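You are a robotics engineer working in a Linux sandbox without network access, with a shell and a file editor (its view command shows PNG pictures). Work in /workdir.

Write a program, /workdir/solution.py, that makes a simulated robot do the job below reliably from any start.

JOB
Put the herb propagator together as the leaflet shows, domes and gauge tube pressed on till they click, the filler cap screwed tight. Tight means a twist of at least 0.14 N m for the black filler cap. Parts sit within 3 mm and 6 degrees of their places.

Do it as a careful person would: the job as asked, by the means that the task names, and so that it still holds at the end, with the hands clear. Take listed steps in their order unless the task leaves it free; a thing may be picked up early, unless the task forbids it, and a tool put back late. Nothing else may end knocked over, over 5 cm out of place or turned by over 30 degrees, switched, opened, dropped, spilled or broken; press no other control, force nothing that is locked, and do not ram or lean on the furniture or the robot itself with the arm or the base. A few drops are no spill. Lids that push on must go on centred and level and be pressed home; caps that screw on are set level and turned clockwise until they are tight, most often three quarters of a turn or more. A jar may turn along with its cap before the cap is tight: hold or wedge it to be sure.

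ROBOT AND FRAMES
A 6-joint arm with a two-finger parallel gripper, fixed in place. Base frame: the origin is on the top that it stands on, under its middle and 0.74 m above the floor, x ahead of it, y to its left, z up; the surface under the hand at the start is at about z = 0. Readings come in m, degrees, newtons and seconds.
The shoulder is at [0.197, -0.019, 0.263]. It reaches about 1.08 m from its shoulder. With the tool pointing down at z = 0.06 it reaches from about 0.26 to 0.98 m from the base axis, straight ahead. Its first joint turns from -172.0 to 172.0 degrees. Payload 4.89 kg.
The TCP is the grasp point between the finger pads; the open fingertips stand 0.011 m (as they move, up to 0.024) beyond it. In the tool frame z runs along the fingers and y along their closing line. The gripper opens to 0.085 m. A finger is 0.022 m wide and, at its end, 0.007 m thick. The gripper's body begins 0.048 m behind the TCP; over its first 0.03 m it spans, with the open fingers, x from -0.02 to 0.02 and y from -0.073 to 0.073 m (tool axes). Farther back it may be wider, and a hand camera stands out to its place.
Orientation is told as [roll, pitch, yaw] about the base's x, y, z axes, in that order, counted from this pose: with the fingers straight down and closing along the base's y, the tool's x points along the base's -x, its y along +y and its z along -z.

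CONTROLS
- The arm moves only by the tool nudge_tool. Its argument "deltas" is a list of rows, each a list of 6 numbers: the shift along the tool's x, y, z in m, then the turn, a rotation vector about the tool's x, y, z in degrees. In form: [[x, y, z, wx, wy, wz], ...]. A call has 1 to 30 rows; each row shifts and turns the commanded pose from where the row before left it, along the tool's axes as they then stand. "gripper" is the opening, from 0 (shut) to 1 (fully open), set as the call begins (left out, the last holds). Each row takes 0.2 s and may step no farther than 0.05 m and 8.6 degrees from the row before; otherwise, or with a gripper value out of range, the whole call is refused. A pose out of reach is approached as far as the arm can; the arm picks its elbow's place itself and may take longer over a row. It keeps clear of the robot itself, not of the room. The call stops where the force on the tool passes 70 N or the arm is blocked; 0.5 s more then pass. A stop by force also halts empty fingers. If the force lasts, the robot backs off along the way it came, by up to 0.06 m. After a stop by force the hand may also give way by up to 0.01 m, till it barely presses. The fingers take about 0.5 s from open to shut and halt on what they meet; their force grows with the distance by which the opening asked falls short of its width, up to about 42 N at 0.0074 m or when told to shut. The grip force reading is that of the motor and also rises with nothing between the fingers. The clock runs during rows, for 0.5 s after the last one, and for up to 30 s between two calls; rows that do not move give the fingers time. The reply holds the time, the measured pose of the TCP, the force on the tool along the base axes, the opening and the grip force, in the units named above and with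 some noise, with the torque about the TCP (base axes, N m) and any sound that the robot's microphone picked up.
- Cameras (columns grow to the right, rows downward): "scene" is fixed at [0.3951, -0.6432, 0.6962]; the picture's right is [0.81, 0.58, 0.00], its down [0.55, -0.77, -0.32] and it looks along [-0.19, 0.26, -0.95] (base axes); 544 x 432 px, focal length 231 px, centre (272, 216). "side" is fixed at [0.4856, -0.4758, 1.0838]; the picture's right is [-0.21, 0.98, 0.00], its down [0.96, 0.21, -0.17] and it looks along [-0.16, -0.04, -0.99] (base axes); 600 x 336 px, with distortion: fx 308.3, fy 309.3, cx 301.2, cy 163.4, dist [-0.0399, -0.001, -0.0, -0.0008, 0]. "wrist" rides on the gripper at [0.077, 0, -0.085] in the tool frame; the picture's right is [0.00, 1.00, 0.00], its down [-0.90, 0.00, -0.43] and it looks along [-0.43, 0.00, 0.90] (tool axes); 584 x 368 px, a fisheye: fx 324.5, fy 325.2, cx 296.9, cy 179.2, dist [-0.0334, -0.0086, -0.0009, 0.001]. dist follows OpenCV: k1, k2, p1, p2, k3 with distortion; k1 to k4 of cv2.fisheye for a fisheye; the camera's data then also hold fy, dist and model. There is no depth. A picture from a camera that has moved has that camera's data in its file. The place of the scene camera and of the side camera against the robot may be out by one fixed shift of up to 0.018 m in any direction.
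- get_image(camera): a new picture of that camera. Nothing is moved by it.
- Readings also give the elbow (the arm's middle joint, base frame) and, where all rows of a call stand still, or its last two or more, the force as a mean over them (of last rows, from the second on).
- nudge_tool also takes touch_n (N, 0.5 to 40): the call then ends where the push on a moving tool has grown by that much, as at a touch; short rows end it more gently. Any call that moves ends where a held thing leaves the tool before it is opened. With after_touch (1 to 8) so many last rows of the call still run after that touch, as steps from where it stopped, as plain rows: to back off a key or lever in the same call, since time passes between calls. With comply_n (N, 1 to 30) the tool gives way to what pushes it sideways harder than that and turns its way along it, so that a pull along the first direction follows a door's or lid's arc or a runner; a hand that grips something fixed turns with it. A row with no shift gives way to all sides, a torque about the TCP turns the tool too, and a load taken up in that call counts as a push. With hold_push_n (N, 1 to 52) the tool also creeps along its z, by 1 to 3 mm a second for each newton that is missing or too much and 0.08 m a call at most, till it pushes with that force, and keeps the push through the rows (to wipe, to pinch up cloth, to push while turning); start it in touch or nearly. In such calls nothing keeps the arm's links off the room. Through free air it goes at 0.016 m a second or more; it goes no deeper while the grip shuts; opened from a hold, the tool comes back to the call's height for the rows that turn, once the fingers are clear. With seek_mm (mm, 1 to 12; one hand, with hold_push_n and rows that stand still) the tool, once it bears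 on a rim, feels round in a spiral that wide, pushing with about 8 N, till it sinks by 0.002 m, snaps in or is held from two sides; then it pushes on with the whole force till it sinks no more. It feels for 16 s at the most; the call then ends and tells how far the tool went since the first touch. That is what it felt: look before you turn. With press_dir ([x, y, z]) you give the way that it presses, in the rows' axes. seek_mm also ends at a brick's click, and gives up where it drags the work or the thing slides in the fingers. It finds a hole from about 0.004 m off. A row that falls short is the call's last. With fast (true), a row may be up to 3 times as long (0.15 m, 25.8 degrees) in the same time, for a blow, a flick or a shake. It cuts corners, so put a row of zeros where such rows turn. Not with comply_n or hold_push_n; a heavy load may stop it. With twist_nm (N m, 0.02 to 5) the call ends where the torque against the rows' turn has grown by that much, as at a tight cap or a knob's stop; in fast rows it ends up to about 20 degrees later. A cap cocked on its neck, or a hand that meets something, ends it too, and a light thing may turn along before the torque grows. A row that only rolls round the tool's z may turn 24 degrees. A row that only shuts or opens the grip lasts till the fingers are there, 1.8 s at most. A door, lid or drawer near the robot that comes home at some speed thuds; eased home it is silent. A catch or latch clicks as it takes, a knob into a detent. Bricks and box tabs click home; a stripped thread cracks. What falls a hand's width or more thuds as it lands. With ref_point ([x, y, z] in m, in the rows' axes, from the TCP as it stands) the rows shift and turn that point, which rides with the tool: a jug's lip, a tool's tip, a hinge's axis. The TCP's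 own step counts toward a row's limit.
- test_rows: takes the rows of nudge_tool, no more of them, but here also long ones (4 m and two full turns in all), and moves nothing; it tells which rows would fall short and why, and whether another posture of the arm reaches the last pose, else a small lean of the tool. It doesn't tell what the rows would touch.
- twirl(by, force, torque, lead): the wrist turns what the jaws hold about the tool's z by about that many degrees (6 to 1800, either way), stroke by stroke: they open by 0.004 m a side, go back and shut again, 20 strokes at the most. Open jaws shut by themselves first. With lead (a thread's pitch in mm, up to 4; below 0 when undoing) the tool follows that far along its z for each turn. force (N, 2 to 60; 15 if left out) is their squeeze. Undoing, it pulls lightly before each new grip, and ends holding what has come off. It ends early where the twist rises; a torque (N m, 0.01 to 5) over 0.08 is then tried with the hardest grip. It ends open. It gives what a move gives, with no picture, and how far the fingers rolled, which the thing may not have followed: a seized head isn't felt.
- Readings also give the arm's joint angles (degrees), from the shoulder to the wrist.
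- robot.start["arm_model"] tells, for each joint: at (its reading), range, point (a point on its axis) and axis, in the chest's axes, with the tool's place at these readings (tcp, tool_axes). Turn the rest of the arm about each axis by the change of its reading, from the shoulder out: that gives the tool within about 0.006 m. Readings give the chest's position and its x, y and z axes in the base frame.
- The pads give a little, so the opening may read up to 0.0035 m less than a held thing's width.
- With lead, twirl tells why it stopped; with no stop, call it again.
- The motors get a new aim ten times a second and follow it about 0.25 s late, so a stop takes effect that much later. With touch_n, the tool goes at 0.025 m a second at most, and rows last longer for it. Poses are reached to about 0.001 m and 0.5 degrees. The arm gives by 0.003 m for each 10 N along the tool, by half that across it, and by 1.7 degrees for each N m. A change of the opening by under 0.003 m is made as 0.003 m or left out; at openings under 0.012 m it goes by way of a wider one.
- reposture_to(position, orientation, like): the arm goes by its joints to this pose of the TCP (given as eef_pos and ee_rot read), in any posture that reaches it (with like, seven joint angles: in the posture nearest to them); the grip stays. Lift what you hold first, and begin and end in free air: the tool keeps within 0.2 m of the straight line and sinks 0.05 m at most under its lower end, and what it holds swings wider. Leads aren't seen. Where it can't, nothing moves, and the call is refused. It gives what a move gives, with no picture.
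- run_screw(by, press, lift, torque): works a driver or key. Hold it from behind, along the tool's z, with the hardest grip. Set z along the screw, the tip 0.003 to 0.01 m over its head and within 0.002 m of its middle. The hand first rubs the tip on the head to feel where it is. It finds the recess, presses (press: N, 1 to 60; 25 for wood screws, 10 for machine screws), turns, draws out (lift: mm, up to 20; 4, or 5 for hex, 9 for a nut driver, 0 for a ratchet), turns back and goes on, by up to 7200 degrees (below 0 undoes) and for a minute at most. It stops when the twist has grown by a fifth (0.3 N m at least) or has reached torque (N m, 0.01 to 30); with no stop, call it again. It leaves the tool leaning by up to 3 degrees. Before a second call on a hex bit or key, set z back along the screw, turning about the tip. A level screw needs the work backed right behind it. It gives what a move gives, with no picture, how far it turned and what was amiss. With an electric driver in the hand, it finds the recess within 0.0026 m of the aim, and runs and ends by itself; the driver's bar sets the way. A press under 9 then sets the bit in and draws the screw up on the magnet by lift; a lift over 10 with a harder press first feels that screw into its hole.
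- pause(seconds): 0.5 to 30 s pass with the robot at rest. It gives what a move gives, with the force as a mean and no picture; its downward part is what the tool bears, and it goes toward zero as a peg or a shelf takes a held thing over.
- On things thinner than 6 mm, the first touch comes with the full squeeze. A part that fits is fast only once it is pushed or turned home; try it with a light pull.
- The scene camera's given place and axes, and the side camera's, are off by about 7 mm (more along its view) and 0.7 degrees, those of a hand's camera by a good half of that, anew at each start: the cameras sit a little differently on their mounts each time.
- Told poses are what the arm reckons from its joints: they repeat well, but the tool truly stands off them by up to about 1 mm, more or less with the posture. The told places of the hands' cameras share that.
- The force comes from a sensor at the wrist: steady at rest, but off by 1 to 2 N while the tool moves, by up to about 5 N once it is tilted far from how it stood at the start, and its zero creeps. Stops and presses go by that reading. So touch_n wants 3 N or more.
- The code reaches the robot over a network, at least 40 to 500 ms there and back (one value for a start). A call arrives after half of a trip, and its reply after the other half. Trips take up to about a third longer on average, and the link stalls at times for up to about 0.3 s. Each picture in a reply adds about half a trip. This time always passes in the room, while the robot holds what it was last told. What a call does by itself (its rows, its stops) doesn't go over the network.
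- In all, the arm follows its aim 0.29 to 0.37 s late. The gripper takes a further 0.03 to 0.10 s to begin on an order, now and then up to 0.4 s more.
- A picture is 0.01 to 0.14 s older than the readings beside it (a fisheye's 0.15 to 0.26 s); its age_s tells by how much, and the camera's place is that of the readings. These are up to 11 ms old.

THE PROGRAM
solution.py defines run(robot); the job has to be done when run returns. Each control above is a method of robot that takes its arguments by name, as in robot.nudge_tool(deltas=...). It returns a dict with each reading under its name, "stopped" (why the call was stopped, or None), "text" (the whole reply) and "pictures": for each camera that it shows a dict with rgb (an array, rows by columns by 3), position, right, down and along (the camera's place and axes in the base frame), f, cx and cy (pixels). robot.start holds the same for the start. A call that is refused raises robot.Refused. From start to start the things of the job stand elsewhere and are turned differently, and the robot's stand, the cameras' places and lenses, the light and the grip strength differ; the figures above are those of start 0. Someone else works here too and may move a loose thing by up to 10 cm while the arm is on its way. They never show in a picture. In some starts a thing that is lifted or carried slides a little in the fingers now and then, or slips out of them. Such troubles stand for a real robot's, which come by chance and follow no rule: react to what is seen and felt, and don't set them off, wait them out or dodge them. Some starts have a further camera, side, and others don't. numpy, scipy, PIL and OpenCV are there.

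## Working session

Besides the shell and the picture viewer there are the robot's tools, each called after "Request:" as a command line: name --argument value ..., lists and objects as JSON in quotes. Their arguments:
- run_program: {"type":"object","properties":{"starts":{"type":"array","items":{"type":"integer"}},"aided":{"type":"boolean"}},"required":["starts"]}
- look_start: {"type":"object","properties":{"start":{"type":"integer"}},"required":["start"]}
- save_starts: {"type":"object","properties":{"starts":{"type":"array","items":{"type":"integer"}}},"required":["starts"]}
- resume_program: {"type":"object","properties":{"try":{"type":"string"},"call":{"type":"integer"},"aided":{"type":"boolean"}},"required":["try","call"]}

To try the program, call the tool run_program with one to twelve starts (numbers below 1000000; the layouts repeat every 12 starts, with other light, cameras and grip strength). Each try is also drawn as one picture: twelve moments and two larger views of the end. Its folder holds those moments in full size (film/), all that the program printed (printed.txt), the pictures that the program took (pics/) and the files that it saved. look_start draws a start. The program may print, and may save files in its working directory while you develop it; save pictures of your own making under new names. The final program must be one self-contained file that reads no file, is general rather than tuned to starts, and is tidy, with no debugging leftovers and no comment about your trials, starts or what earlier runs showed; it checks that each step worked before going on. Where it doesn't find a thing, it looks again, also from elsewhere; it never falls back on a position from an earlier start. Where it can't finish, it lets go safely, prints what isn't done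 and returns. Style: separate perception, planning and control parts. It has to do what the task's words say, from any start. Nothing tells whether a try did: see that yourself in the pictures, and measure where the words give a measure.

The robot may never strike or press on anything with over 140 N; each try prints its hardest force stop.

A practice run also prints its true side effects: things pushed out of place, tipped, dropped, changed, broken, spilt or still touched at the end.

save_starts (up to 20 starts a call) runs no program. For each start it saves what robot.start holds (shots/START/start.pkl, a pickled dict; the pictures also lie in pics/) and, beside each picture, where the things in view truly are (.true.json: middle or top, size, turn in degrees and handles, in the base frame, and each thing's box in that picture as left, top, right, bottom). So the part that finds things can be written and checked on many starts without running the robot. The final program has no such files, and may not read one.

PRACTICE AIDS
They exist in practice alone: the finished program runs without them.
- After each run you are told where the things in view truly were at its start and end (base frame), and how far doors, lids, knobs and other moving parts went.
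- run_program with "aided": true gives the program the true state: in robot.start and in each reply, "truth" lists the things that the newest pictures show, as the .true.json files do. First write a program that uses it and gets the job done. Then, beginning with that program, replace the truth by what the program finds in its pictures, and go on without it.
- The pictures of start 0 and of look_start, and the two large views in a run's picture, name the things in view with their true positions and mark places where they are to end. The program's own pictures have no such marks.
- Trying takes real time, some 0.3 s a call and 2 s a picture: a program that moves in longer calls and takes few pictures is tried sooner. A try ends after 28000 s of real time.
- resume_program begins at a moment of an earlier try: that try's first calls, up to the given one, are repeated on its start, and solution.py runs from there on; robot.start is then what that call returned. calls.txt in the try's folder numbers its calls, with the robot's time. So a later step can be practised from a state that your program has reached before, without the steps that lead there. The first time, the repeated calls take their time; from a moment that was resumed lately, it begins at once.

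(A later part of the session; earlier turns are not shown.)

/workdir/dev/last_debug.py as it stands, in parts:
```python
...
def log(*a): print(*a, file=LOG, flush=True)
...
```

Request:
run_program --starts '[0,2,3,4,5,7,8,11]' --aided true

```text
start 0: the program ran to its end; ended at 1187 s after 695 calls; force stops 0; side effects: none; picture: runs/021_start0/film.png
truly, at the start (base frame, m): green herb trough middle [0.265, -0.516, 0.035], turned 87.0 degrees; felt wick bar middle [0.228, -0.814, 0.009], turned 167.0 degrees; red float middle [0.124, -0.383, 0.034], turned 24.0 degrees; cream pot deck middle [0.117, -0.559, 0.01], turned 90.0 degrees; orange basil pot middle [0.008, -0.771, 0.033], turned 15.0 degrees; yellow thyme pot middle [0.285, -0.979, 0.033], turned 28.0 degrees; blue mint pot middle [0.462, -0.504, 0.033], turned -136.0 degrees; clear dome middle [0.195, -0.145, 0.031], turned 65.0 degrees; clear dome middle [0.455, -0.356, 0.031], turned -132.0 degrees; clear dome middle [0.262, -0.253, 0.031], turned -21.0 degrees; clear gauge tube middle [0.156, -0.321, 0.013], turned 154.0 degrees; black filler cap middle [0.32, -0.159, 0.008], turned 34.0 degrees; herb propagator leaflet middle [-0.065, -0.505, 0.133], turned 92.0 degrees
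truly, at the end (base frame, m): green herb trough middle [0.265, -0.516, 0.035], turned 87.0 degrees; felt wick bar middle [0.265, -0.517, 0.017], turned 87.0 degrees; red float middle [0.124, -0.383, 0.034], turned 24.0 degrees; cream pot deck middle [0.117, -0.559, 0.01], turned 90.0 degrees; orange basil pot middle [0.008, -0.771, 0.033], turned 15.0 degrees; yellow thyme pot middle [0.285, -0.979, 0.033], turned 28.0 degrees; blue mint pot middle [0.462, -0.504, 0.033], turned -136.0 degrees; clear dome middle [0.195, -0.145, 0.031], turned 65.0 degrees; clear dome middle [0.455, -0.356, 0.031], turned -132.0 degrees; clear dome middle [0.262, -0.253, 0.031], turned -21.0 degrees; clear gauge tube middle [0.156, -0.321, 0.013], turned 154.0 degrees; black filler cap middle [0.32, -0.159, 0.008], turned 34.0 degrees
wick bar: it does not sit in its place
wick bar: it is not to be seen
wick bar: it is not to be seen
wick bar: it is not to be seen
wick bar: it is not to be seen
wick bar: it is not to be seen
wick bar: it is not to be seen
wick bar: it is not to be seen
wick bar: it is not to be seen
wick bar: it is not to be seen
Stopped: the wick bar could not be fitted. Not done: wick bar, float, pot deck, gauge tube, filler cap, orange pot, yellow pot, blue pot, dome of the orange pot, dome of the yellow pot, dome of the blue pot.

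start 2: the program ran to its end; ended at 1333 s after 953 calls; force stops 0; side effects: none; picture: runs/021_start2/film.png
truly, at the start (base frame, m): green herb trough middle [0.145, 0.555, 0.035], turned 88.0 degrees; felt wick bar middle [-0.041, 0.275, 0.009], turned 102.0 degrees; red float middle [0.093, 0.773, 0.034], turned 158.0 degrees; cream pot deck middle [0.006, 0.531, 0.01], turned 80.0 degrees; orange basil pot middle [0.183, 0.298, 0.033], turned 104.0 degrees; yellow thyme pot middle [0.247, 0.161, 0.033], turned -100.0 degrees; blue mint pot middle [0.314, 0.408, 0.033], turned 93.0 degrees; clear dome middle [0.012, 0.804, 0.031], turned 168.0 degrees; clear dome middle [0.248, 0.696, 0.031], turned 177.0 degrees; clear dome middle [0.3, 0.601, 0.031], turned 100.0 degrees; clear gauge tube middle [0.092, 0.945, 0.013], turned -1.0 degrees; black filler cap middle [0.277, 0.777, 0.008], turned -114.0 degrees
truly, at the end (base frame, m): green herb trough middle [0.144, 0.554, 0.035], turned 88.0 degrees; felt wick bar middle [0.144, 0.555, 0.015], turned 88.0 degrees; red float middle [0.148, 0.688, 0.04], turned 169.0 degrees; cream pot deck middle [0.145, 0.583, 0.056], turned 88.0 degrees; orange basil pot middle [0.142, 0.483, 0.058], turned 116.0 degrees; yellow thyme pot middle [0.247, 0.161, 0.033], turned -100.0 degrees; blue mint pot middle [0.314, 0.408, 0.033], turned 93.0 degrees; clear dome middle [0.012, 0.804, 0.031], turned 168.0 degrees; clear dome middle [0.248, 0.696, 0.031], turned 177.0 degrees; clear dome middle [0.3, 0.601, 0.031], turned 100.0 degrees; clear gauge tube middle [0.149, 0.69, 0.076], turned -111.0 degrees; black filler cap middle [0.14, 0.414, 0.065], turned 63.0 degrees
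orange pot: it does not sit in its place
orange pot: it is not to be seen
orange pot: it is not to be seen
orange pot: it is not to be seen
orange pot: it is not to be seen
orange pot: it is not to be seen
orange pot: it is not to be seen
orange pot: it is not to be seen
orange pot: it is not to be seen
orange pot: it is not to be seen
Stopped: the orange pot could not be fitted. Not done: orange pot, yellow pot, blue pot, dome of the orange pot, dome of the yellow pot, dome of the blue pot.

start 3: the program ran to its end; ended at 540 s after 317 calls; force stops 0; side effects: none; picture: runs/021_start3/film.png
truly, at the start (base frame, m): green herb trough middle [0.395, -0.462, 0.035], turned 172.0 degrees; felt wick bar middle [0.276, -0.853, 0.009], turned -163.0 degrees; red float middle [0.342, -0.167, 0.034], turned -95.0 degrees; cream pot deck middle [0.133, -0.387, 0.01], turned -83.0 degrees; orange basil pot middle [0.154, -0.707, 0.033], turned -4.0 degrees; yellow thyme pot middle [0.376, -0.715, 0.033], turned -101.0 degrees; blue mint pot middle [0.311, -0.604, 0.033], turned 123.0 degrees; clear dome middle [0.3, -0.073, 0.031], turned 144.0 degrees; clear dome middle [0.482, -0.321, 0.031], turned -126.0 degrees; clear dome middle [0.382, -0.306, 0.031], turned 120.0 degrees; clear gauge tube middle [0.283, -0.183, 0.013], turned -6.0 degrees; black filler cap middle [0.244, -0.323, 0.008], turned 35.0 degrees; herb propagator leaflet middle [-0.064, -0.47, 0.133], turned 90.0 degrees
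truly, at the end (base frame, m): green herb trough middle [0.395, -0.461, 0.035], turned 172.0 degrees; felt wick bar middle [0.394, -0.461, 0.015], turned -8.0 degrees; red float middle [0.262, -0.443, 0.04], turned -132.0 degrees; cream pot deck middle [0.367, -0.458, 0.056], turned 172.0 degrees; orange basil pot middle [0.467, -0.473, 0.058], turned 15.0 degrees; yellow thyme pot middle [0.395, -0.463, 0.058], turned -93.0 degrees; blue mint pot middle [0.325, -0.453, 0.058], turned 130.0 degrees; clear dome middle [0.325, -0.453, 0.103], turned 91.0 degrees; clear dome middle [0.395, -0.463, 0.103], turned -148.0 degrees; clear dome middle [0.467, -0.473, 0.103], turned 113.0 degrees; clear gauge tube middle [0.262, -0.444, 0.076], turned 89.0 degrees; black filler cap middle [0.534, -0.48, 0.065], turned -121.0 degrees; herb propagator leaflet middle [-0.064, -0.47, 0.133], turned 90.0 degrees
wick bar: it is no longer where it was
The propagator is put together.

start 4: the program ran to its end; ended at 927 s after 392 calls; force stops 0; side effects: none; picture: runs/021_start4/film.png
truly, at the start (base frame, m): green herb trough middle [0.551, -0.137, 0.035], turned -179.0 degrees; felt wick bar middle [0.86, -0.349, 0.009], turned 143.0 degrees; red float middle [0.282, -0.131, 0.034], turned -116.0 degrees; cream pot deck middle [0.521, -0.258, 0.01], turned 179.0 degrees; orange basil pot middle [0.787, -0.177, 0.033], turned 57.0 degrees; yellow thyme pot middle [0.934, -0.074, 0.033], turned -123.0 degrees; blue mint pot middle [0.642, 0.07, 0.033], turned -4.0 degrees; clear dome middle [0.355, 0.049, 0.031], turned -123.0 degrees; clear dome middle [0.075, -0.251, 0.031], turned 74.0 degrees; clear dome middle [0.571, -0.026, 0.031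], turned -86.0 degrees; clear gauge tube middle [0.162, -0.142, 0.013], turned 97.0 degrees; black filler cap middle [0.229, -0.025, 0.008], turned 28.0 degrees
truly, at the end (base frame, m): green herb trough middle [0.547, -0.136, 0.035], turned -180.0 degrees; felt wick bar middle [0.547, -0.136, 0.015], turned -179.0 degrees; red float middle [0.411, -0.137, 0.04], turned -70.0 degrees; cream pot deck middle [0.519, -0.137, 0.056], turned -180.0 degrees; orange basil pot middle [0.62, -0.137, 0.058], turned 57.0 degrees; yellow thyme pot middle [0.547, -0.138, 0.058], turned -132.0 degrees; blue mint pot middle [0.475, -0.137, 0.058], turned -16.0 degrees; clear dome middle [0.547, -0.138, 0.103], turned -125.0 degrees; clear dome middle [0.475, -0.137, 0.103], turned 109.0 degrees; clear dome middle [0.62, -0.137, 0.103], turned -101.0 degrees; clear gauge tube middle [0.413, -0.137, 0.076], turned 61.0 degrees; black filler cap middle [0.687, -0.135, 0.065], turned -132.0 degrees; herb propagator leaflet middle [0.515, -0.438, 0.133], turned 175.0 degrees
gauge tube: it is no longer where it was
gauge tube: it is no longer where it was
gauge tube: it is no longer where it was
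gauge tube: it is no longer where it was
dome of the yellow pot: it does not click
dome of the yellow pot: it is not to be made out in the fingers
dome of the yellow pot: it does not click
The propagator is put together.

start 5: the program ran to its end; ended at 495 s after 300 calls; force stops 0; side effects: none; picture: runs/021_start5/film.png
truly, at the start (base frame, m): green herb trough middle [0.4, -0.625, 0.035], turned 148.0 degrees; felt wick bar middle [0.058, -0.869, 0.009], turned 38.0 degrees; red float middle [0.348, -0.427, 0.034], turned -82.0 degrees; cream pot deck middle [0.127, -0.522, 0.01], turned -103.0 degrees; orange basil pot middle [0.347, -0.818, 0.033], turned -28.0 degrees; yellow thyme pot middle [0.459, -0.928, 0.033], turned 46.0 degrees; blue mint pot middle [0.247, -0.879, 0.033], turned -38.0 degrees; clear dome middle [0.146, -0.289, 0.031], turned -43.0 degrees; clear dome middle [0.446, -0.415, 0.031], turned -172.0 degrees; clear dome middle [0.429, -0.326, 0.031], turned 107.0 degrees; clear gauge tube middle [0.49, -0.135, 0.013], turned 23.0 degrees; black filler cap middle [0.237, -0.404, 0.008], turned -18.0 degrees
truly, at the end (base frame, m): green herb trough middle [0.399, -0.626, 0.035], turned 147.0 degrees; felt wick bar middle [0.4, -0.627, 0.015], turned 147.0 degrees; red float middle [0.286, -0.553, 0.04], turned -37.0 degrees; cream pot deck middle [0.376, -0.611, 0.056], turned 147.0 degrees; orange basil pot middle [0.461, -0.666, 0.058], turned -3.0 degrees; yellow thyme pot middle [0.4, -0.628, 0.058], turned 43.0 degrees; blue mint pot middle [0.34, -0.589, 0.058], turned -26.0 degrees; clear dome middle [0.34, -0.589, 0.103], turned -16.0 degrees; clear dome middle [0.461, -0.666, 0.103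], turned -175.0 degrees; clear dome middle [0.4, -0.628, 0.103], turned 90.0 degrees; clear gauge tube middle [0.286, -0.554, 0.076], turned -62.0 degrees; black filler cap middle [0.517, -0.701, 0.065], turned -170.0 degrees; herb propagator leaflet middle [-0.063, -0.483, 0.133], turned 89.0 degrees
The propagator is put together.

start 7: the program ran to its end; ended at 620 s after 298 calls; force stops 0; side effects: none; picture: runs/021_start7/film.png
truly, at the start (base frame, m): green herb trough middle [0.259, -0.523, 0.035], turned 91.0 degrees; felt wick bar middle [0.053, -0.847, 0.009], turned -61.0 degrees; red float middle [0.2, -0.296, 0.034], turned -106.0 degrees; cream pot deck middle [0.14, -0.52, 0.01], turned 90.0 degrees; orange basil pot middle [0.368, -0.585, 0.033], turned 84.0 degrees; yellow thyme pot middle [0.168, -0.86, 0.033], turned 111.0 degrees; blue mint pot middle [0.418, -0.852, 0.033], turned -3.0 degrees; clear dome middle [0.293, -0.247, 0.031], turned -136.0 degrees; clear dome middle [0.185, -0.171, 0.031], turned 118.0 degrees; clear dome middle [0.437, -0.393, 0.031], turned -146.0 degrees; clear gauge tube middle [0.524, -0.408, 0.013], turned -104.0 degrees; black filler cap middle [0.109, -0.306, 0.008], turned 169.0 degrees; herb propagator leaflet middle [-0.048, -0.51, 0.133], turned 96.0 degrees
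truly, at the end (base frame, m): green herb trough middle [0.26, -0.523, 0.035], turned 91.0 degrees; felt wick bar middle [0.26, -0.522, 0.015], turned -89.0 degrees; red float middle [0.257, -0.388, 0.04], turned -105.0 degrees; cream pot deck middle [0.259, -0.494, 0.056], turned 91.0 degrees; orange basil pot middle [0.262, -0.594, 0.058], turned 25.0 degrees; yellow thyme pot middle [0.26, -0.524, 0.058], turned 112.0 degrees; blue mint pot middle [0.259, -0.451, 0.058], turned -17.0 degrees; clear dome middle [0.262, -0.594, 0.103], turned -151.0 degrees; clear dome middle [0.259, -0.451, 0.103], turned 73.0 degrees; clear dome middle [0.26, -0.524, 0.103], turned -176.0 degrees; clear gauge tube middle [0.257, -0.387, 0.076], turned -88.0 degrees; black filler cap middle [0.263, -0.663, 0.065], turned -9.0 degrees; herb propagator leaflet middle [-0.048, -0.51, 0.133], turned 96.0 degrees
The propagator is put together.

start 8: the program ran to its end; ended at 538 s after 319 calls; force stops 0; side effects: none; picture: runs/021_start8/film.png
truly, at the start (base frame, m): green herb trough middle [0.215, -0.536, 0.035], turned 136.0 degrees; felt wick bar middle [0.36, -0.844, 0.009], turned 98.0 degrees; red float middle [0.198, -0.279, 0.034], turned 39.0 degrees; cream pot deck middle [0.102, -0.605, 0.01], turned 129.0 degrees; orange basil pot middle [0.415, -0.456, 0.033], turned -106.0 degrees; yellow thyme pot middle [0.415, -0.723, 0.033], turned -28.0 degrees; blue mint pot middle [0.499, -0.606, 0.033], turned 159.0 degrees; clear dome middle [-0.142, -0.274, 0.031], turned -43.0 degrees; clear dome middle [0.038, -0.346, 0.031], turned -152.0 degrees; clear dome middle [0.296, -0.39, 0.031], turned -135.0 degrees; clear gauge tube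 middle [-0.053, -0.461, 0.013], turned -92.0 degrees; black filler cap middle [-0.047, -0.316, 0.008], turned 166.0 degrees
truly, at the end (base frame, m): green herb trough middle [0.216, -0.535, 0.035], turned 137.0 degrees; felt wick bar middle [0.216, -0.535, 0.015], turned 137.0 degrees; red float middle [0.118, -0.442, 0.04], turned 87.0 degrees; cream pot deck middle [0.196, -0.515, 0.056], turned 136.0 degrees; orange basil pot middle [0.269, -0.586, 0.058], turned -134.0 degrees; yellow thyme pot middle [0.217, -0.534, 0.058], turned -43.0 degrees; blue mint pot middle [0.165, -0.485, 0.058], turned 146.0 degrees; clear dome middle [-0.142, -0.274, 0.031], turned -43.0 degrees; clear dome middle [0.217, -0.534, 0.103], turned 164.0 degrees; clear dome middle [0.269, -0.586, 0.103], turned -149.0 degrees; clear gauge tube middle [0.119, -0.442, 0.076], turned -90.0 degrees; black filler cap middle [0.318, -0.631, 0.065], turned 94.0 degrees; herb propagator leaflet middle [-0.082, -0.678, 0.133], turned 132.0 degrees
pot deck: it is no longer where it was
blue pot: the arm stopped on its way (stopped in row 7: the held thing left the tool; the commanded pose is now the measured one)
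dome of the blue pot: there is no clear way to it
dome of the blue pot: there is no clear way to it
dome of the blue pot: there is no clear way to it
dome of the blue pot: there is no clear way to it
dome of the blue pot: there is no clear way to it
dome of the blue pot: there is no clear way to it
dome of the blue pot: there is no clear way to it
dome of the blue pot: there is no clear way to it
dome of the blue pot: there is no clear way to it
dome of the blue pot: there is no clear way to it
Stopped: the dome of the blue pot could not be fitted. Not done: dome of the blue pot.

start 11: the program ran to its end; ended at 529 s after 308 calls; force stops 0; side effects: none; picture: runs/021_start11/film.png
truly, at the start (base frame, m): green herb trough middle [0.324, -0.514, 0.035], turned 91.0 degrees; felt wick bar middle [0.047, -0.821, 0.009], turned 180.0 degrees; red float middle [0.414, -0.26, 0.034], turned 14.0 degrees; cream pot deck middle [0.195, -0.532, 0.01], turned 97.0 degrees; orange basil pot middle [0.507, -0.641, 0.033], turned 24.0 degrees; yellow thyme pot middle [0.417, -0.827, 0.033], turned -127.0 degrees; blue mint pot middle [0.243, -0.76, 0.033], turned -128.0 degrees; clear dome middle [0.344, -0.223, 0.031], turned -3.0 degrees; clear dome middle [0.239, -0.294, 0.031], turned -88.0 degrees; clear dome middle [0.338, -0.133, 0.031], turned 143.0 degrees; clear gauge tube middle [0.178, -0.161, 0.013], turned 62.0 degrees; black filler cap middle [0.165, -0.282, 0.008], turned 48.0 degrees; herb propagator leaflet middle [-0.06, -0.471, 0.133], turned 92.0 degrees
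truly, at the end (base frame, m): green herb trough middle [0.32, -0.51, 0.035], turned 93.0 degrees; felt wick bar middle [0.32, -0.509, 0.015], turned -88.0 degrees; red float middle [0.315, -0.374, 0.04], turned -15.0 degrees; cream pot deck middle [0.319, -0.482, 0.056], turned 93.0 degrees; orange basil pot middle [0.323, -0.583, 0.058], turned 10.0 degrees; yellow thyme pot middle [0.321, -0.511, 0.058], turned -125.0 degrees; blue mint pot middle [0.318, -0.439, 0.058], turned -111.0 degrees; clear dome middle [0.321, -0.511, 0.103], turned -16.0 degrees; clear dome middle [0.323, -0.583, 0.103], turned -86.0 degrees; clear dome middle [0.318, -0.439, 0.103], turned 115.0 degrees; clear gauge tube middle [0.314, -0.375, 0.076], turned 81.0 degrees; black filler cap middle [0.326, -0.65, 0.065], turned -100.0 degrees; herb propagator leaflet middle [-0.06, -0.471, 0.133], turned 92.0 degrees
The propagator is put together.
```

```bash
cd /workdir; cat > dev/ctx.sh <<'EOF'
#!/bin/bash
# ctx.sh run N_before [k-th trouble]: lines before the k-th trouble
f=/workdir/runs/$1/log.txt; n=$(grep -n '^!!!' $f | sed -n "${3:-1}p" | cut -d: -f1)
sed -n "$((n>$2?n-$2:1)),$((n+${4:-0}))p" $f | sed -e 's/stopped in row [0-9]*: the force on the tool changed.*pos |/touch/' -e 's/ 0\.    0\.    0\.  //' -e 's/dome of the/dome/' -e 's/  */ /g' | cut -c1-150
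EOF
chmod +x dev/ctx.sh; echo "## 0"; dev/ctx.sh 021_start0 24; echo "## 2"; dev/ctx.sh 021_start2 28;  echo "## 8"; dev/ctx.sh 021_start8 8 2 12;  dev/ctx.sh 021_start8 8 3 6
```

```text
## 0
 fit yellow pot 1 0.89 [ 1.04 -0.24 -0. ] err[ 0.3 -0.4 0. ] tilt0
 grasp wick bar 0 (229.1 -814.4 33.9 | h166.7 lean0.0) gap10.5
 look 10 (229.6 -814.0 68.8 | h166.8 lean0.1) call 31 t67 real78
 fit wick bar 1 0.92 [-1.54 0.03 0.14] err[-0.4 -0.4 0.3] tilt0
 look 11 (227.1 -814.2 33.7 | h166.8 lean0.1) call 33 t70 real79
 fit wick bar 1 0.68 [-0.02 -0.09 0.11] err[-0.4 -0.5 0.3] tilt0
 width 32.0
 look 12 (265.0 -515.3 111.1 | h87.2 lean0.2) call 37 t78 real84
 INHAND wick bar moved(tool) [-0.4 0.1 0.1] tilt 0 vs 0 w32.0
 fit wick bar 1 0.69 [-0. 0.06 0.12 -0. 0.07 -0. ] err[ 0. 0.5 -0.1] tilt0
 fit wick bar 1 0.90 [-0. 0.19 1.5 -0.06 -0.2 0.15] err[ 0.1 0.3 -1.4] tilt0
 fit wick bar 1 0.90 [-0. 0.19 1.54 -0.06 -0.19 0.14] err[ 0.2 0.3 -1.5] tilt0
 fit trough 1 0.90 [-0.14 0.01 -0.04] err[-0.1 0. 0.1] tilt0
 look 13 (264.8 -516.4 52.6 | h87.2 lean0.6) call 40 t84 real87
 INHAND wick bar moved(tool) [-0.7 0.2 -0.5] tilt 1 vs 1 w32.0
 fit wick bar 1 0.90 [-0. 0.06 0.06 -0. -0.07 0.02] err[ 0.1 0.6 -2. ] tilt1
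 fit wick bar 1 0.90 [-0. 0.05 0.14 -0.02 -0.21 0.05] err[ 0.1 0.5 -2.1] tilt1
 fit wick bar 1 0.90 [-0. 0.05 0.14 -0.02 -0.21 0.05] err[ 0.1 0.5 -2.1] tilt1
 fit trough 1 0.86 [ 0.11 -0.01 0.07] err[-0. 0. 0.1] tilt0
 stop: touch heard None (264.8 -516.6 44.9 | h87.2 lean0.6) [-0.5, 0.3, -0.1] w32.0
 bears at 2.2
 look 14 (264.6 -517.3 125.8 | h87.2 lean0.5) call 44 t89 real90
 fit trough 1 0.92 [ 0.12 0.14 -0.06] err[0.1 0.1 0.1] tilt0
 fit wick bar 1 0.93 [-0.16 -3.32 -0.02] err[-0.1 -2.2 -2. ] tilt1
!!! wick bar: it does not sit in its place
## 2
 look 48 (183.4 297.9 97.9 | h-135.3 lean0.4) call 170 t339 real263
 fit orange pot 1 0.89 [-0.57 0.1 0. ] err[0.4 0.3 0. ] tilt0
 look 49 (183.5 297.6 63.1 | h-135.3 lean0.4) call 172 t342 real265
 fit orange pot 1 0.93 [0.08 0.19 0. 0. 0. 0. ] err[0.5 0.5 0. ] tilt0
 width 55.1
 look 50 (142.6 482.6 152.9 | h-122.6 lean0.4) call 176 t348 real270
 INHAND orange pot moved(tool) [ 0.8 -0.5 -0.5] tilt 0 vs 0 w55.1
 fit orange pot 1 0.85 [ 0.28 -0.31 0.02 0. 0.16 0. ] err[ 0.1 0.5 -0.5] tilt0
 fit orange pot 1 0.86 [ 0.55 -0.24 -0.57 0.04 0.57 0. ] err[-0.2 0.1 0.1] tilt0
 fit orange pot 1 0.82 [-1.16 -0.53 2.95 -0.29 1.08 0.01] err[ 0.7 1.3 -3.4] tilt0
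 fit trough 6 0.89 [-1.12 -0.16 -0. ] err[ 1.3 -0. 0.1] tilt0
 look 51 (142.4 481.9 113.7 | h-122.6 lean0.4) call 179 t352 real273
 INHAND orange pot moved(tool) [ 0.4 0.5 -0.7] tilt 1 vs 0 w55.1
 fit orange pot 1 0.81 [-0.1 0.16 -0.2 -0. -0.09 -0. ] err[ 0.7 -0.2 -0.5] tilt1
 fit orange pot 1 0.84 [ 0.13 0.21 -0.6 -0.22 0.02 0. ] err[ 0.4 -0.4 -0.1] tilt1
 fit orange pot 1 0.85 [ 0.13 0.17 -0.58 -0.37 -0.02 0. ] err[ 0.4 -0.3 -0.1] tilt1
 fit trough 6 0.88 [-0.03 0. 0. ] err[1.3 0. 0.1] tilt0
 look 52 (141.2 482.5 113.7 | h-122.6 lean0.4) call 181 t354 real276
 INHAND orange pot moved(tool) [0.2 0.3 0.3] tilt 0 vs 0 w55.1
 fit orange pot 1 0.89 [ 0. -0.19 -0.22 -0. 0.04 0. ] err[ 0.5 -0.3 0.7] tilt0
 fit orange pot 1 0.88 [ 0.25 -0.13 -0.75 0. 0.26 0. ] err[ 0.3 -0.6 1.2] tilt0
 fit orange pot 1 0.89 [ 0.26 -0.19 -0.75 -0.07 0.25 0. ] err[ 0.3 -0.6 1.2] tilt0
 fit trough 6 0.87 [ 0.15 0.11 -0.02] err[1.5 0.1 0.1] tilt0
 stop: touch heard None (141.6 483.0 88.0 | h-122.6 lean0.4) [0.5, 0.4, 1.5] w55.1
 bears at 0.1
 look 53 (141.2 482.6 168.2 | h-122.6 lean0.4) call 185 t361 real280
 fit trough 6 0.92 [ 0.19 0.19 -0.03] err[1.6 0.3 0.1] tilt0
 fit orange pot 1 0.62 [-1.44 -2.16 0. ] err[-1.2 -2.2 -0.1] tilt0
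!!! orange pot: it does not sit in its place
## 8
 search blue pot 0.83 (499.3 -606.1 0.0 | h-0.0 lean0.0) err[ 0.3 -0.1 0. ] tilt0 0.2s
 grasp blue pot 0 (499.3 -606.1 62.5 | h120.0 lean0.0) gap16.6
 look 63 (499.5 -604.7 96.9 | h120.2 lean0.3) call 214 t388 real313
 fit blue pot 1 0.89 [ 0.33 -0.18 0. ] err[ 0.7 -0.3 0. ] tilt0
 look 64 (499.6 -605.2 62.3 | h120.2 lean0.3) call 216 t391 real315
 fit blue pot 1 0.92 [-0.01 0.18 0. ] err[ 0.6 -0.1 0. ] tilt0
 width 55.6
 stop: stopped in row 7: the held thing left the tool; the commanded pose is now the measured one | heard None (449.1 -605.3 177.4 | h116.5 lean0.1) [
!!! blue pot: the arm stopped on its way (stopped in row 7: the held thing left the tool; the commanded pose is now the measured one)
 look 65 (439.4 -589.4 148.1 | h120.0 lean0.2) call 222 t397 real319
 search blue pot 0.81 (488.7 -610.7 17.1 | h-158.3 lean75.4) err[ 1. -0.5 -0.6] tilt76 0.4s
 grasp blue pot 8 (432.6 -633.0 41.0 | h21.7 lean30.4) gap7.9
 look 66 (416.0 -639.3 70.4 | h22.0 lean30.3) call 226 t404 real324
 fit blue pot 1 0.92 [-0.15 0.54 0. -0. -0. 0. ] err[ 0.9 0. -0.6] tilt76
 look 67 (431.9 -632.5 40.8 | h22.0 lean30.3) call 228 t407 real326
 fit blue pot 1 0.84 [ 0.32 0.4 0. -0. 0. 0.09] err[ 1.2 0.4 -0.6] tilt76
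 width 56.0
 look 68 (171.5 -483.7 155.1 | h16.4 lean45.2) call 232 t415 real332
 INHAND blue pot moved(tool) [-1.1 -0.2 0.6] tilt 1 vs 0 w55.6
 fit blue pot 1 0.65 [-0.3 0.18 -0.22 -0. 0.03 0. ] err[ 1.2 -0. 0. ] tilt1
 fit blue pot 1 0.87 [-1.08 0.51 0.78 -0.25 -0.3 0.31] err[-0. -1. -0.1] tilt1
 press 20 {} [ 0.5 -0.6 -3.7] [1.36, 2.41, 17.5]
 look 84 (218.2 -567.1 225.7 | h91.5 lean19.9) call 288 t494 real403
 fit trough 10 0.78 [-0.17 -0.22 0.06] err[ 1. -1.2 0.1] tilt0
 fit dome yellow pot 1 0.84 [ 0.38 -1.03 -0. ] err[ 0.2 -0.8 -0.1] tilt0
== dome blue pot call 289
 look 85 (-45.5 -308.4 146.9 | h73.2 lean46.1) call 291 t498 real407
 search dome blue pot 0.89 (-142.8 -274.7 0.0 | h0.0 lean0.0) err[-0.8 -0.7 0. ] tilt0 0.2s
 grasp dome blue pot 11 (-138.6 -290.1 69.5 | h105.0 lean75.0) gap4.4
!!! dome blue pot: there is no clear way to it
 look 86 (-46.6 -308.2 146.9 | h73.2 lean46.1) call 294 t502 real414
 search dome blue pot 0.86 (-142.5 -274.6 0.0 | h0.0 lean0.0) err[-0.5 -0.6 0. ] tilt0 0.2s
 grasp dome blue pot 11 (-138.4 -290.1 69.5 | h105.0 lean75.0) gap4.4
!!! dome blue pot: there is no clear way to it
 look 87 (-46.6 -308.2 146.9 | h73.2 lean46.1) call 297 t506 real419
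 search dome blue pot 0.89 (-142.6 -274.6 0.0 | h0.0 lean0.0) err[-0.6 -0.6 0. ] tilt0 0.2s
```

```bash
cd /workdir && wc -l src/* && cat src/6_job.py
```

```text
  170 src/1_geometry.py
  185 src/2_models.py
  464 src/3_perception.py
  391 src/4_planning.py
   80 src/5_control.py
  386 src/6_job.py
 1676 total


# ======================================================================================================
# The job
# ======================================================================================================

SURVEY_HEIGHT, CLOSE = 0.37, 0.2    # of the hand as it surveys the top, and of the camera as it inspects a part
ATTEMPTS = 10
FOUND, STILL_THERE = 0.55, 0.45     # the least score of a search, and the least support of an outline
IN_FINGERS = (0.003, 0.0005, 0.003, 0.5, 3, 0.7)            # how far a held part may be off, in the tool's axes
CAP_TORQUE = 0.3                    # newton metres


class Job:
    def __init__(self, robot):
        self.arm, self.scene = Arm(robot), Scene()
        self.trough = Thing("trough", TROUGH)
        self.steps = leaflet_steps(self.trough)
        self.scene.things += [self.trough] + [step.part for step in self.steps]
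        self.load = None
        self.shunned = []                           # holds that went wrong
        self.fallen = set()                         # parts that may lie any way up

    # ---- moving and looking

    def look(self):
        return View(self.arm.picture(), self.scene.mount, self.arm.width)

    def obstacles(self):
        return self.scene.others(self.load and self.load.thing)

    def site(self, part, pose=None, **limits):
        return Site(part, part.pose if pose is None else pose, self.scene.others(part), shunned=self.shunned, **limits)

    def seat(self, step):
        return self.site(step.part, step.goal, leaving=True, is_seat=True)

    def travel(self, pose, opening=FULL_OPENING, onward=()):
        """Takes the hand to a pose, if there is a clear way there and onward. Empty fingers open as asked."""
        breadth = self.load.width if self.load else max(opening, self.arm.width)
        for legs in islice(routes(self.arm.aim, pose, breadth, self.obstacles(), self.load), 6):
            if self.arm.allows([*chain(*legs), *onward]):
                self.arm.follow(legs, **{} if self.load else {"gripper": min(opening / FULL_OPENING, 1.0)})
                return True
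        return False

    def look_round(self, place, height=SURVEY_HEIGHT):
        return [self.look() for pose in lookouts(place, height, self.arm.aim) if self.travel(pose)]

    def look_at(self, point, height, avoid=(), hidden=None):
        """A view down onto a point, from another side than the views to avoid."""
        poses = (pose for pose in viewpoints(point, height, self.arm.aim, self.scene.others(hidden))
                 if all(np.linalg.norm(carry(pose, CAMERA_IN_TOOL[:3, 3]) - view.eye) > 0.1 for view in avoid))
        if not any(map(self.travel, islice(poses, 12))):
            raise Trouble("there is no place to look from")
        return self.look()

    def stations(self):
        """Places over the top from which to search it."""
        centre = self.trough.middle
        places = [carry(shift(*centre) @ turn(z=angle), (0.33, 0, 0)) for angle in (0, 180, 60, 240, 120, 300)]
        return [centre] + [place for place in map(handy, places) if bareness(self.scene.plans, place, 0.15) > 0.6]

    # ---- finding things

    def find_trough(self):
        """Goes over the top till the hand camera shows the trough; returns views all round it."""
        views = [View(picture, opening=self.arm.width if name == "wrist" else None)
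                 for name, picture in self.arm.robot.start["pictures"].items()]
        glimpses = [pose[:3, 3] for _, pose in detect(sights_of(views, STAND), TROUGH, np.eye(4))[:2]]
        self.arm.withdraw(shift(z=max(0.0, SURVEY_HEIGHT - self.arm.aim[2, 3])) @ self.arm.aim)
        sweep = [carry(turn(z=angle), self.arm.aim[:3, 3]) for angle in (0, 40, -40, 80, -80, 120, -120)]
        plans = [view.plan for view in views]
        for place in map(handy, glimpses + sweep):
            if bareness(plans, place, 0.15) < 0.3 and np.linalg.norm((place - self.arm.aim[:3, 3])[:2]) > 0.1:
                continue
            views = self.look_round(place)
            plans += [view.plan for view in views]
            matches = detect(sights_of(views, STAND), TROUGH, np.eye(4))
            if matches and matches[0][0] > FOUND:
                self.trough.pose = matches[0][1]
                near = np.linalg.norm((handy(self.trough.middle) - place)[:2]) < 0.1
                return views if near else self.look_round(self.trough.middle)
        raise Trouble("the trough is not to be seen")

    def survey(self):
        """Finds the trough and the leaflet, calibrates the hand camera, and then finds every part."""
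        views = self.find_trough()
        self.scene.assembly.append(self.trough)
        agreement, pose = detect_leaflet(sights_of(views, self.scene.others()))
        if agreement > 0.35:
            self.scene.things += [Thing("leaflet", LEAFLET, pose), Thing("wall", WALL, pose)]
        if self.scene.calibrate(views, self.look_round(self.trough.middle, 0.17), self.trough) < 0.8:
            raise Trouble("the pictures of the trough do not agree")
        missing = sorted((step.part for step in self.steps), key=lambda part: -part.shape.radius)
        missing = [part for part in missing if not self.spot(views, part)]
        for station in self.stations()[1:]:
            if missing:
                views = self.look_round(station)
                missing = [part for part in missing if not self.spot(views, part)]

    def spot(self, views, part, reach=np.inf):
        """Looks for a loose part in views; returns whether it is there."""
        attitudes = [np.eye(4)] + (part.shape.rests if part in self.fallen or part.shape is TUBE else [])
        score, pose = self.scene.search(views, part, attitudes, reach)
        if score > FOUND:
            part.pose = pose
        return score > FOUND

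    def inspect(self, part, reach):
        """Looks for a part round where it was last seen, till a close view shows it; returns whether one did."""
        views = []
        for height in (CLOSE, 0.28, 0.34, CLOSE):
            expected = part.middle
            views.append(self.look_at(expected, height, views, part))
            if self.spot(views[-1:], part, reach):
                if height > CLOSE or np.linalg.norm(part.middle - expected) > 0.05:
                    views = [self.look_at(part.middle, CLOSE, (), part)]
                    if not self.spot(views, part, 0.13):
                        continue
                self.check_neighbours(views[-1], part)
                return True
        return False

    def find(self, part):
        """Makes sure where a loose part is: close by, and if need be all over the top."""
        if part.pose is not None and self.inspect(part, 0.3 if part in self.fallen else 0.13):
            return
        self.fallen.add(part)
        for station in self.stations():
            part.pose = None
            if self.spot(self.look_round(station), part) and self.inspect(part, 0.13):
                return
        part.pose = None
        raise Trouble("it is not to be seen")

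    def check_neighbours(self, view, part):
        """Notes whether a loose thing near a part has been moved."""
        for other in self.scene.others(part, *self.scene.assembly):
            if other.shape in GRIPS and np.linalg.norm(other.middle - part.middle) < 0.25:
                points = carry(other.pose, other.shape.surface)
                if (view.shows(points) & in_sight(points, view.eye, self.scene.others(other))).mean() > 0.7:
                    before = other.pose
                    if self.scene.fit([view], [other], on_level(0.002, 1)) < STILL_THERE:
                        other.pose = before
                        self.spot([view], other, 0.13)

    def check_assembly(self, view):
        """Follows the trough and all in it in a view; returns whether it has stayed where it was."""
        before = self.trough.pose
        if self.scene.fit([view], self.scene.assembly, on_level(0.002, 0.4)) > 0.35:
            return separation(before, self.trough.pose)[0] < 0.006
        self.scene.move_assembly(before)
        return False

    # ---- taking and leaving

    def reach_round(self, part, tool, width):
        """Brings the open fingers round a part, and watches that it stays where it is meanwhile."""
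        if not self.travel(standing_back(tool), min(width + REACHING_ROOM, FULL_OPENING), [tool]):
            self.shunned.append(tool)
            raise Trouble("there is no clear way to it")
        for back in (0.035, 0.0):
            if self.arm.feel(tool @ shift(z=-back)):
                self.shunned.append(tool)
                self.fallen.add(part)
                raise Trouble("the hand met something")
            before = part.pose
            support = self.scene.fit([self.look()], [part], on_level(0.002, 1))
            if support < STILL_THERE or separation(before, part.pose)[0] > 0.006:
                part.pose = before
                raise Trouble("it is no longer where it was")
            tool = part.pose @ inverse(before) @ tool
        if separation(self.arm.pose, tool)[0] > 0.0015:
            self.arm.feel(tool @ inverse(self.arm.pose) @ self.arm.aim)
        return tool

    def grasp(self, part, grip, tool):
        tool = self.reach_round(part, tool, grip.width)
        self.arm.set_fingers(0.0)
        if abs(self.arm.width - grip.width) > 0.004:
            self.arm.set_fingers(grip.width + REACHING_ROOM)
            self.fallen.add(part)
            raise Trouble("the fingers did not close on it")
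        along, _, deep = difference(self.arm.pose, tool)[:3]
        self.load = Load(part, shift(along, 0, deep) @ inverse(tool) @ part.pose, self.arm.width)

    def fetch(self, step):
        """Takes the part in a grip that suits its seat, if need be by way of a better place on the top."""
        part = step.part
        for _ in range(3):
            self.find(part)
            transfer = plan_transfer(self.site(part), self.seat(step))
            if transfer:
                return self.grasp(part, *transfer)
            stopover = plan_stopover(self.site(part), self.seat(step), self.free_spots(part))
            if stopover is None:
                break
            self.grasp(part, *plan_transfer(self.site(part), stopover))
            self.put_down([stopover.pose])
        raise Trouble("it cannot be gripped where it lies")

    def holds_load(self):
        return abs(self.arm.width - self.load.width) < min(0.005, self.load.width / 2)

    def tool_for(self, goal):
        """The tool's pose that puts the load at a goal, turned no further than need be."""
        shape, in_tool = self.load.thing.shape, self.load.in_tool
        return nearest_likeness(shape, goal, self.arm.pose @ in_tool) @ inverse(in_tool)

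    def carry_to(self, site, height):
        """Carries the load to a height over a site; returns whether there was a way."""
        for _ in range(3):
            hold = site.hold(self.load.grip)
            if hold is None:
                break
            if self.travel(shift(z=height) @ hold[1], onward=[hold[1]]):
                return True
            self.shunned.append(hold[1])
        return False

    def measure_load(self, view):
        """Finds how the load sits in the fingers now; a slide counts only if it explains the view clearly better."""
        part = self.load.thing
        if not self.holds_load():
            raise Trouble("it slipped out of the fingers")
        results = []
        for scale, reaches, handicap in ((0.12, (3, 3), 0), (1, (14, 6, 3), 0.15), (3, (40, 14, 6, 3), 0.25)):
            part.pose = self.arm.pose @ self.load.in_tool
            spread = np.maximum(np.array(IN_FINGERS) * scale, (0, 0.0004, 0, 0, 0, 0))
            results.append((self.scene.fit([view], [part], spread, self.arm.pose, reaches) - handicap, part.pose))
        support, part.pose = max(results, key=lambda result: result[0])
        if support < 0.35:
            raise Trouble("it is not to be made out in the fingers")
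        self.load.in_tool = inverse(self.arm.pose) @ part.pose

    def height_over(self, goal):
        return (self.arm.pose @ self.load.in_tool)[2, 3] - goal[2, 3]

    def lower(self, goal):
        """Sinks till the load bears on something."""
        touched = self.arm.feel(shift(z=-self.height_over(goal) - 0.008) @ self.arm.aim)
        if not self.holds_load():
            raise Trouble("it slipped out of the fingers")
        if not touched:
            raise Trouble("it met nothing to bear on")

    def let_go(self):
        load, self.load = self.load, None
        load.thing.pose = self.arm.pose @ load.in_tool
        self.arm.set_fingers(load.width + RELEASE_ROOM + 0.001)
        self.arm.move(standing_back(self.arm.aim))

    def free_spots(self, part):
        spots = free_spots(self.scene.plans, part.middle, part.shape.radius + 0.04, self.scene.others(part))
        return list(islice(spots, 0, 36, 4))

    def put_down(self, poses):
        """Sets the load on the top, in the first of these poses that can be reached."""
        for pose in poses:
            if self.carry_to(self.site(self.load.thing, pose, leaving=True), 0.03):
                self.lower(pose)
                self.fallen.add(self.load.thing)
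                return self.let_go()
        raise Trouble("there is no place to put it down")

    # ---- putting together

    def line_up(self, step):
        """Brings the load to just above its seat, judged by pictures that show both."""
        if not self.carry_to(self.seat(step), step.clear):
            raise Trouble("it cannot be brought to its seat in this grip")
        for looks in range(4):
            view = self.look()
            self.measure_load(view)
            if not self.check_assembly(view):
                raise Trouble("the trough is no longer where it was")
            tool = self.tool_for(shift(z=self.height_over(step.goal)) @ step.goal)
            distance, angle = separation(self.arm.pose @ self.load.in_tool, tool @ self.load.in_tool)
            if looks and distance < 0.0007 and angle < 1:
                return
            if robot_gap([tool, self.tool_for(step.goal)], self.load.width, self.obstacles()) < -0.001:
                raise Trouble("it has slid too far in the fingers")
            self.arm.move(tool @ inverse(self.arm.pose) @ self.arm.aim)
            if not looks and self.arm.feel(shift(z=step.near - self.height_over(step.goal)) @ self.arm.aim):
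                raise Trouble("it met something above its seat")

    def set_in(self, step):
        """Lowers the load onto its seat, feeling for it if it bears on a rim, and presses what has to click."""
        def is_aloft():
            return self.arm.clicks == clicks and self.height_over(step.goal) > 0.0035

        clicks = self.arm.clicks
        self.lower(step.goal)
        if is_aloft():
            self.arm.press(10, seek_mm=4)
        if is_aloft():
            raise Trouble("it does not go into its seat")
        if step.fastening == "click":
            for force in (20, 26, 32):
                if self.arm.clicks == clicks:
                    self.arm.press(force)
            if self.arm.clicks == clicks:
                raise Trouble("it does not click")

    def check_seated(self, step):
        """Looks whether the part that was just let go sits in its place, and makes it one with the trough."""
        part, view = step.part, self.look()
        left = part.pose
        self.check_assembly(view)
        seat = part.pose = nearest_likeness(part.shape, step.goal, left)
        support = self.scene.fit([view], [part], on_level(0.0015, 0.5))
        distance, angle = separation(seat, part.pose)
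        if step.fastening == "click":
            part.pose = seat
        elif support < STILL_THERE or distance > 0.0025:
            part.pose = left
            raise Trouble("it does not sit in its place")
        self.scene.assembly.append(part)

    def screw_tight(self, cap):
        """Turns the cap clockwise till it holds the torque twice."""
        hold = self.site(cap).hold(GRIPS[CAP][0])
        if hold is None:
            raise Trouble("it cannot be reached from straight above")
        self.reach_round(cap, hold[1], GRIPS[CAP][0].width)
        total, stops = 0.0, 0
        for _ in range(6):
            rolled, met = self.arm.twirl(720, CAP_TORQUE)
            total, stops = total + rolled, met * (stops + 1)
            if stops >= 2 and rolled < 30:
                break
        self.arm.move(standing_back(self.arm.aim))
        if stops < 2 or total < 200:
            raise Trouble("it does not screw tight")
        cap.pose = shift(z=-0.0043) @ cap.pose

    def recover(self, step, keep):
        """Gets the hand clear after a trouble; a load is put down unless it is to be kept."""
        part = step.part
        if self.load and not self.holds_load():
            part.pose = part.shape.resting(np.eye(4), *self.arm.pose[:2, 3])
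            self.fallen.add(part)
            self.load = None
        if self.load is None:
            if self.arm.aim[2, 3] < 0.12:
                self.arm.withdraw(standing_back(self.arm.aim))
            return
        self.arm.withdraw(shift(z=max(0.0, step.clear - self.height_over(step.goal))) @ self.arm.aim)
        part.pose = self.arm.pose @ self.load.in_tool
        if not keep:
            self.put_down(resting_places(part.shape, self.free_spots(part)))

    def install(self, step):
        """Carries out one step, and tries it again after a trouble."""
        for attempt in range(ATTEMPTS):
            try:
                if attempt:
                    self.recover(step, keep=attempt % 2)
                if self.load is None:
                    self.fetch(step)
                self.line_up(step)
                self.set_in(step)
                self.let_go()
                self.check_seated(step)
                if step.fastening == "screw":
                    self.screw_tight(step.part)
                return
            except Trouble as trouble:
                print(f"{step.part.name}: {trouble}")
        raise Trouble(f"the {step.part.name} could not be fitted")

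    def run(self):
        done = 0
        try:
            self.survey()
            for step in self.steps:
                self.install(step)
                done += 1
            print("The propagator is put together.")
        except Trouble as trouble:
            print(f"Stopped: {trouble}. Not done: {', '.join(step.part.name for step in self.steps[done:])}.")


def run(robot):
    Job(robot).run()
```

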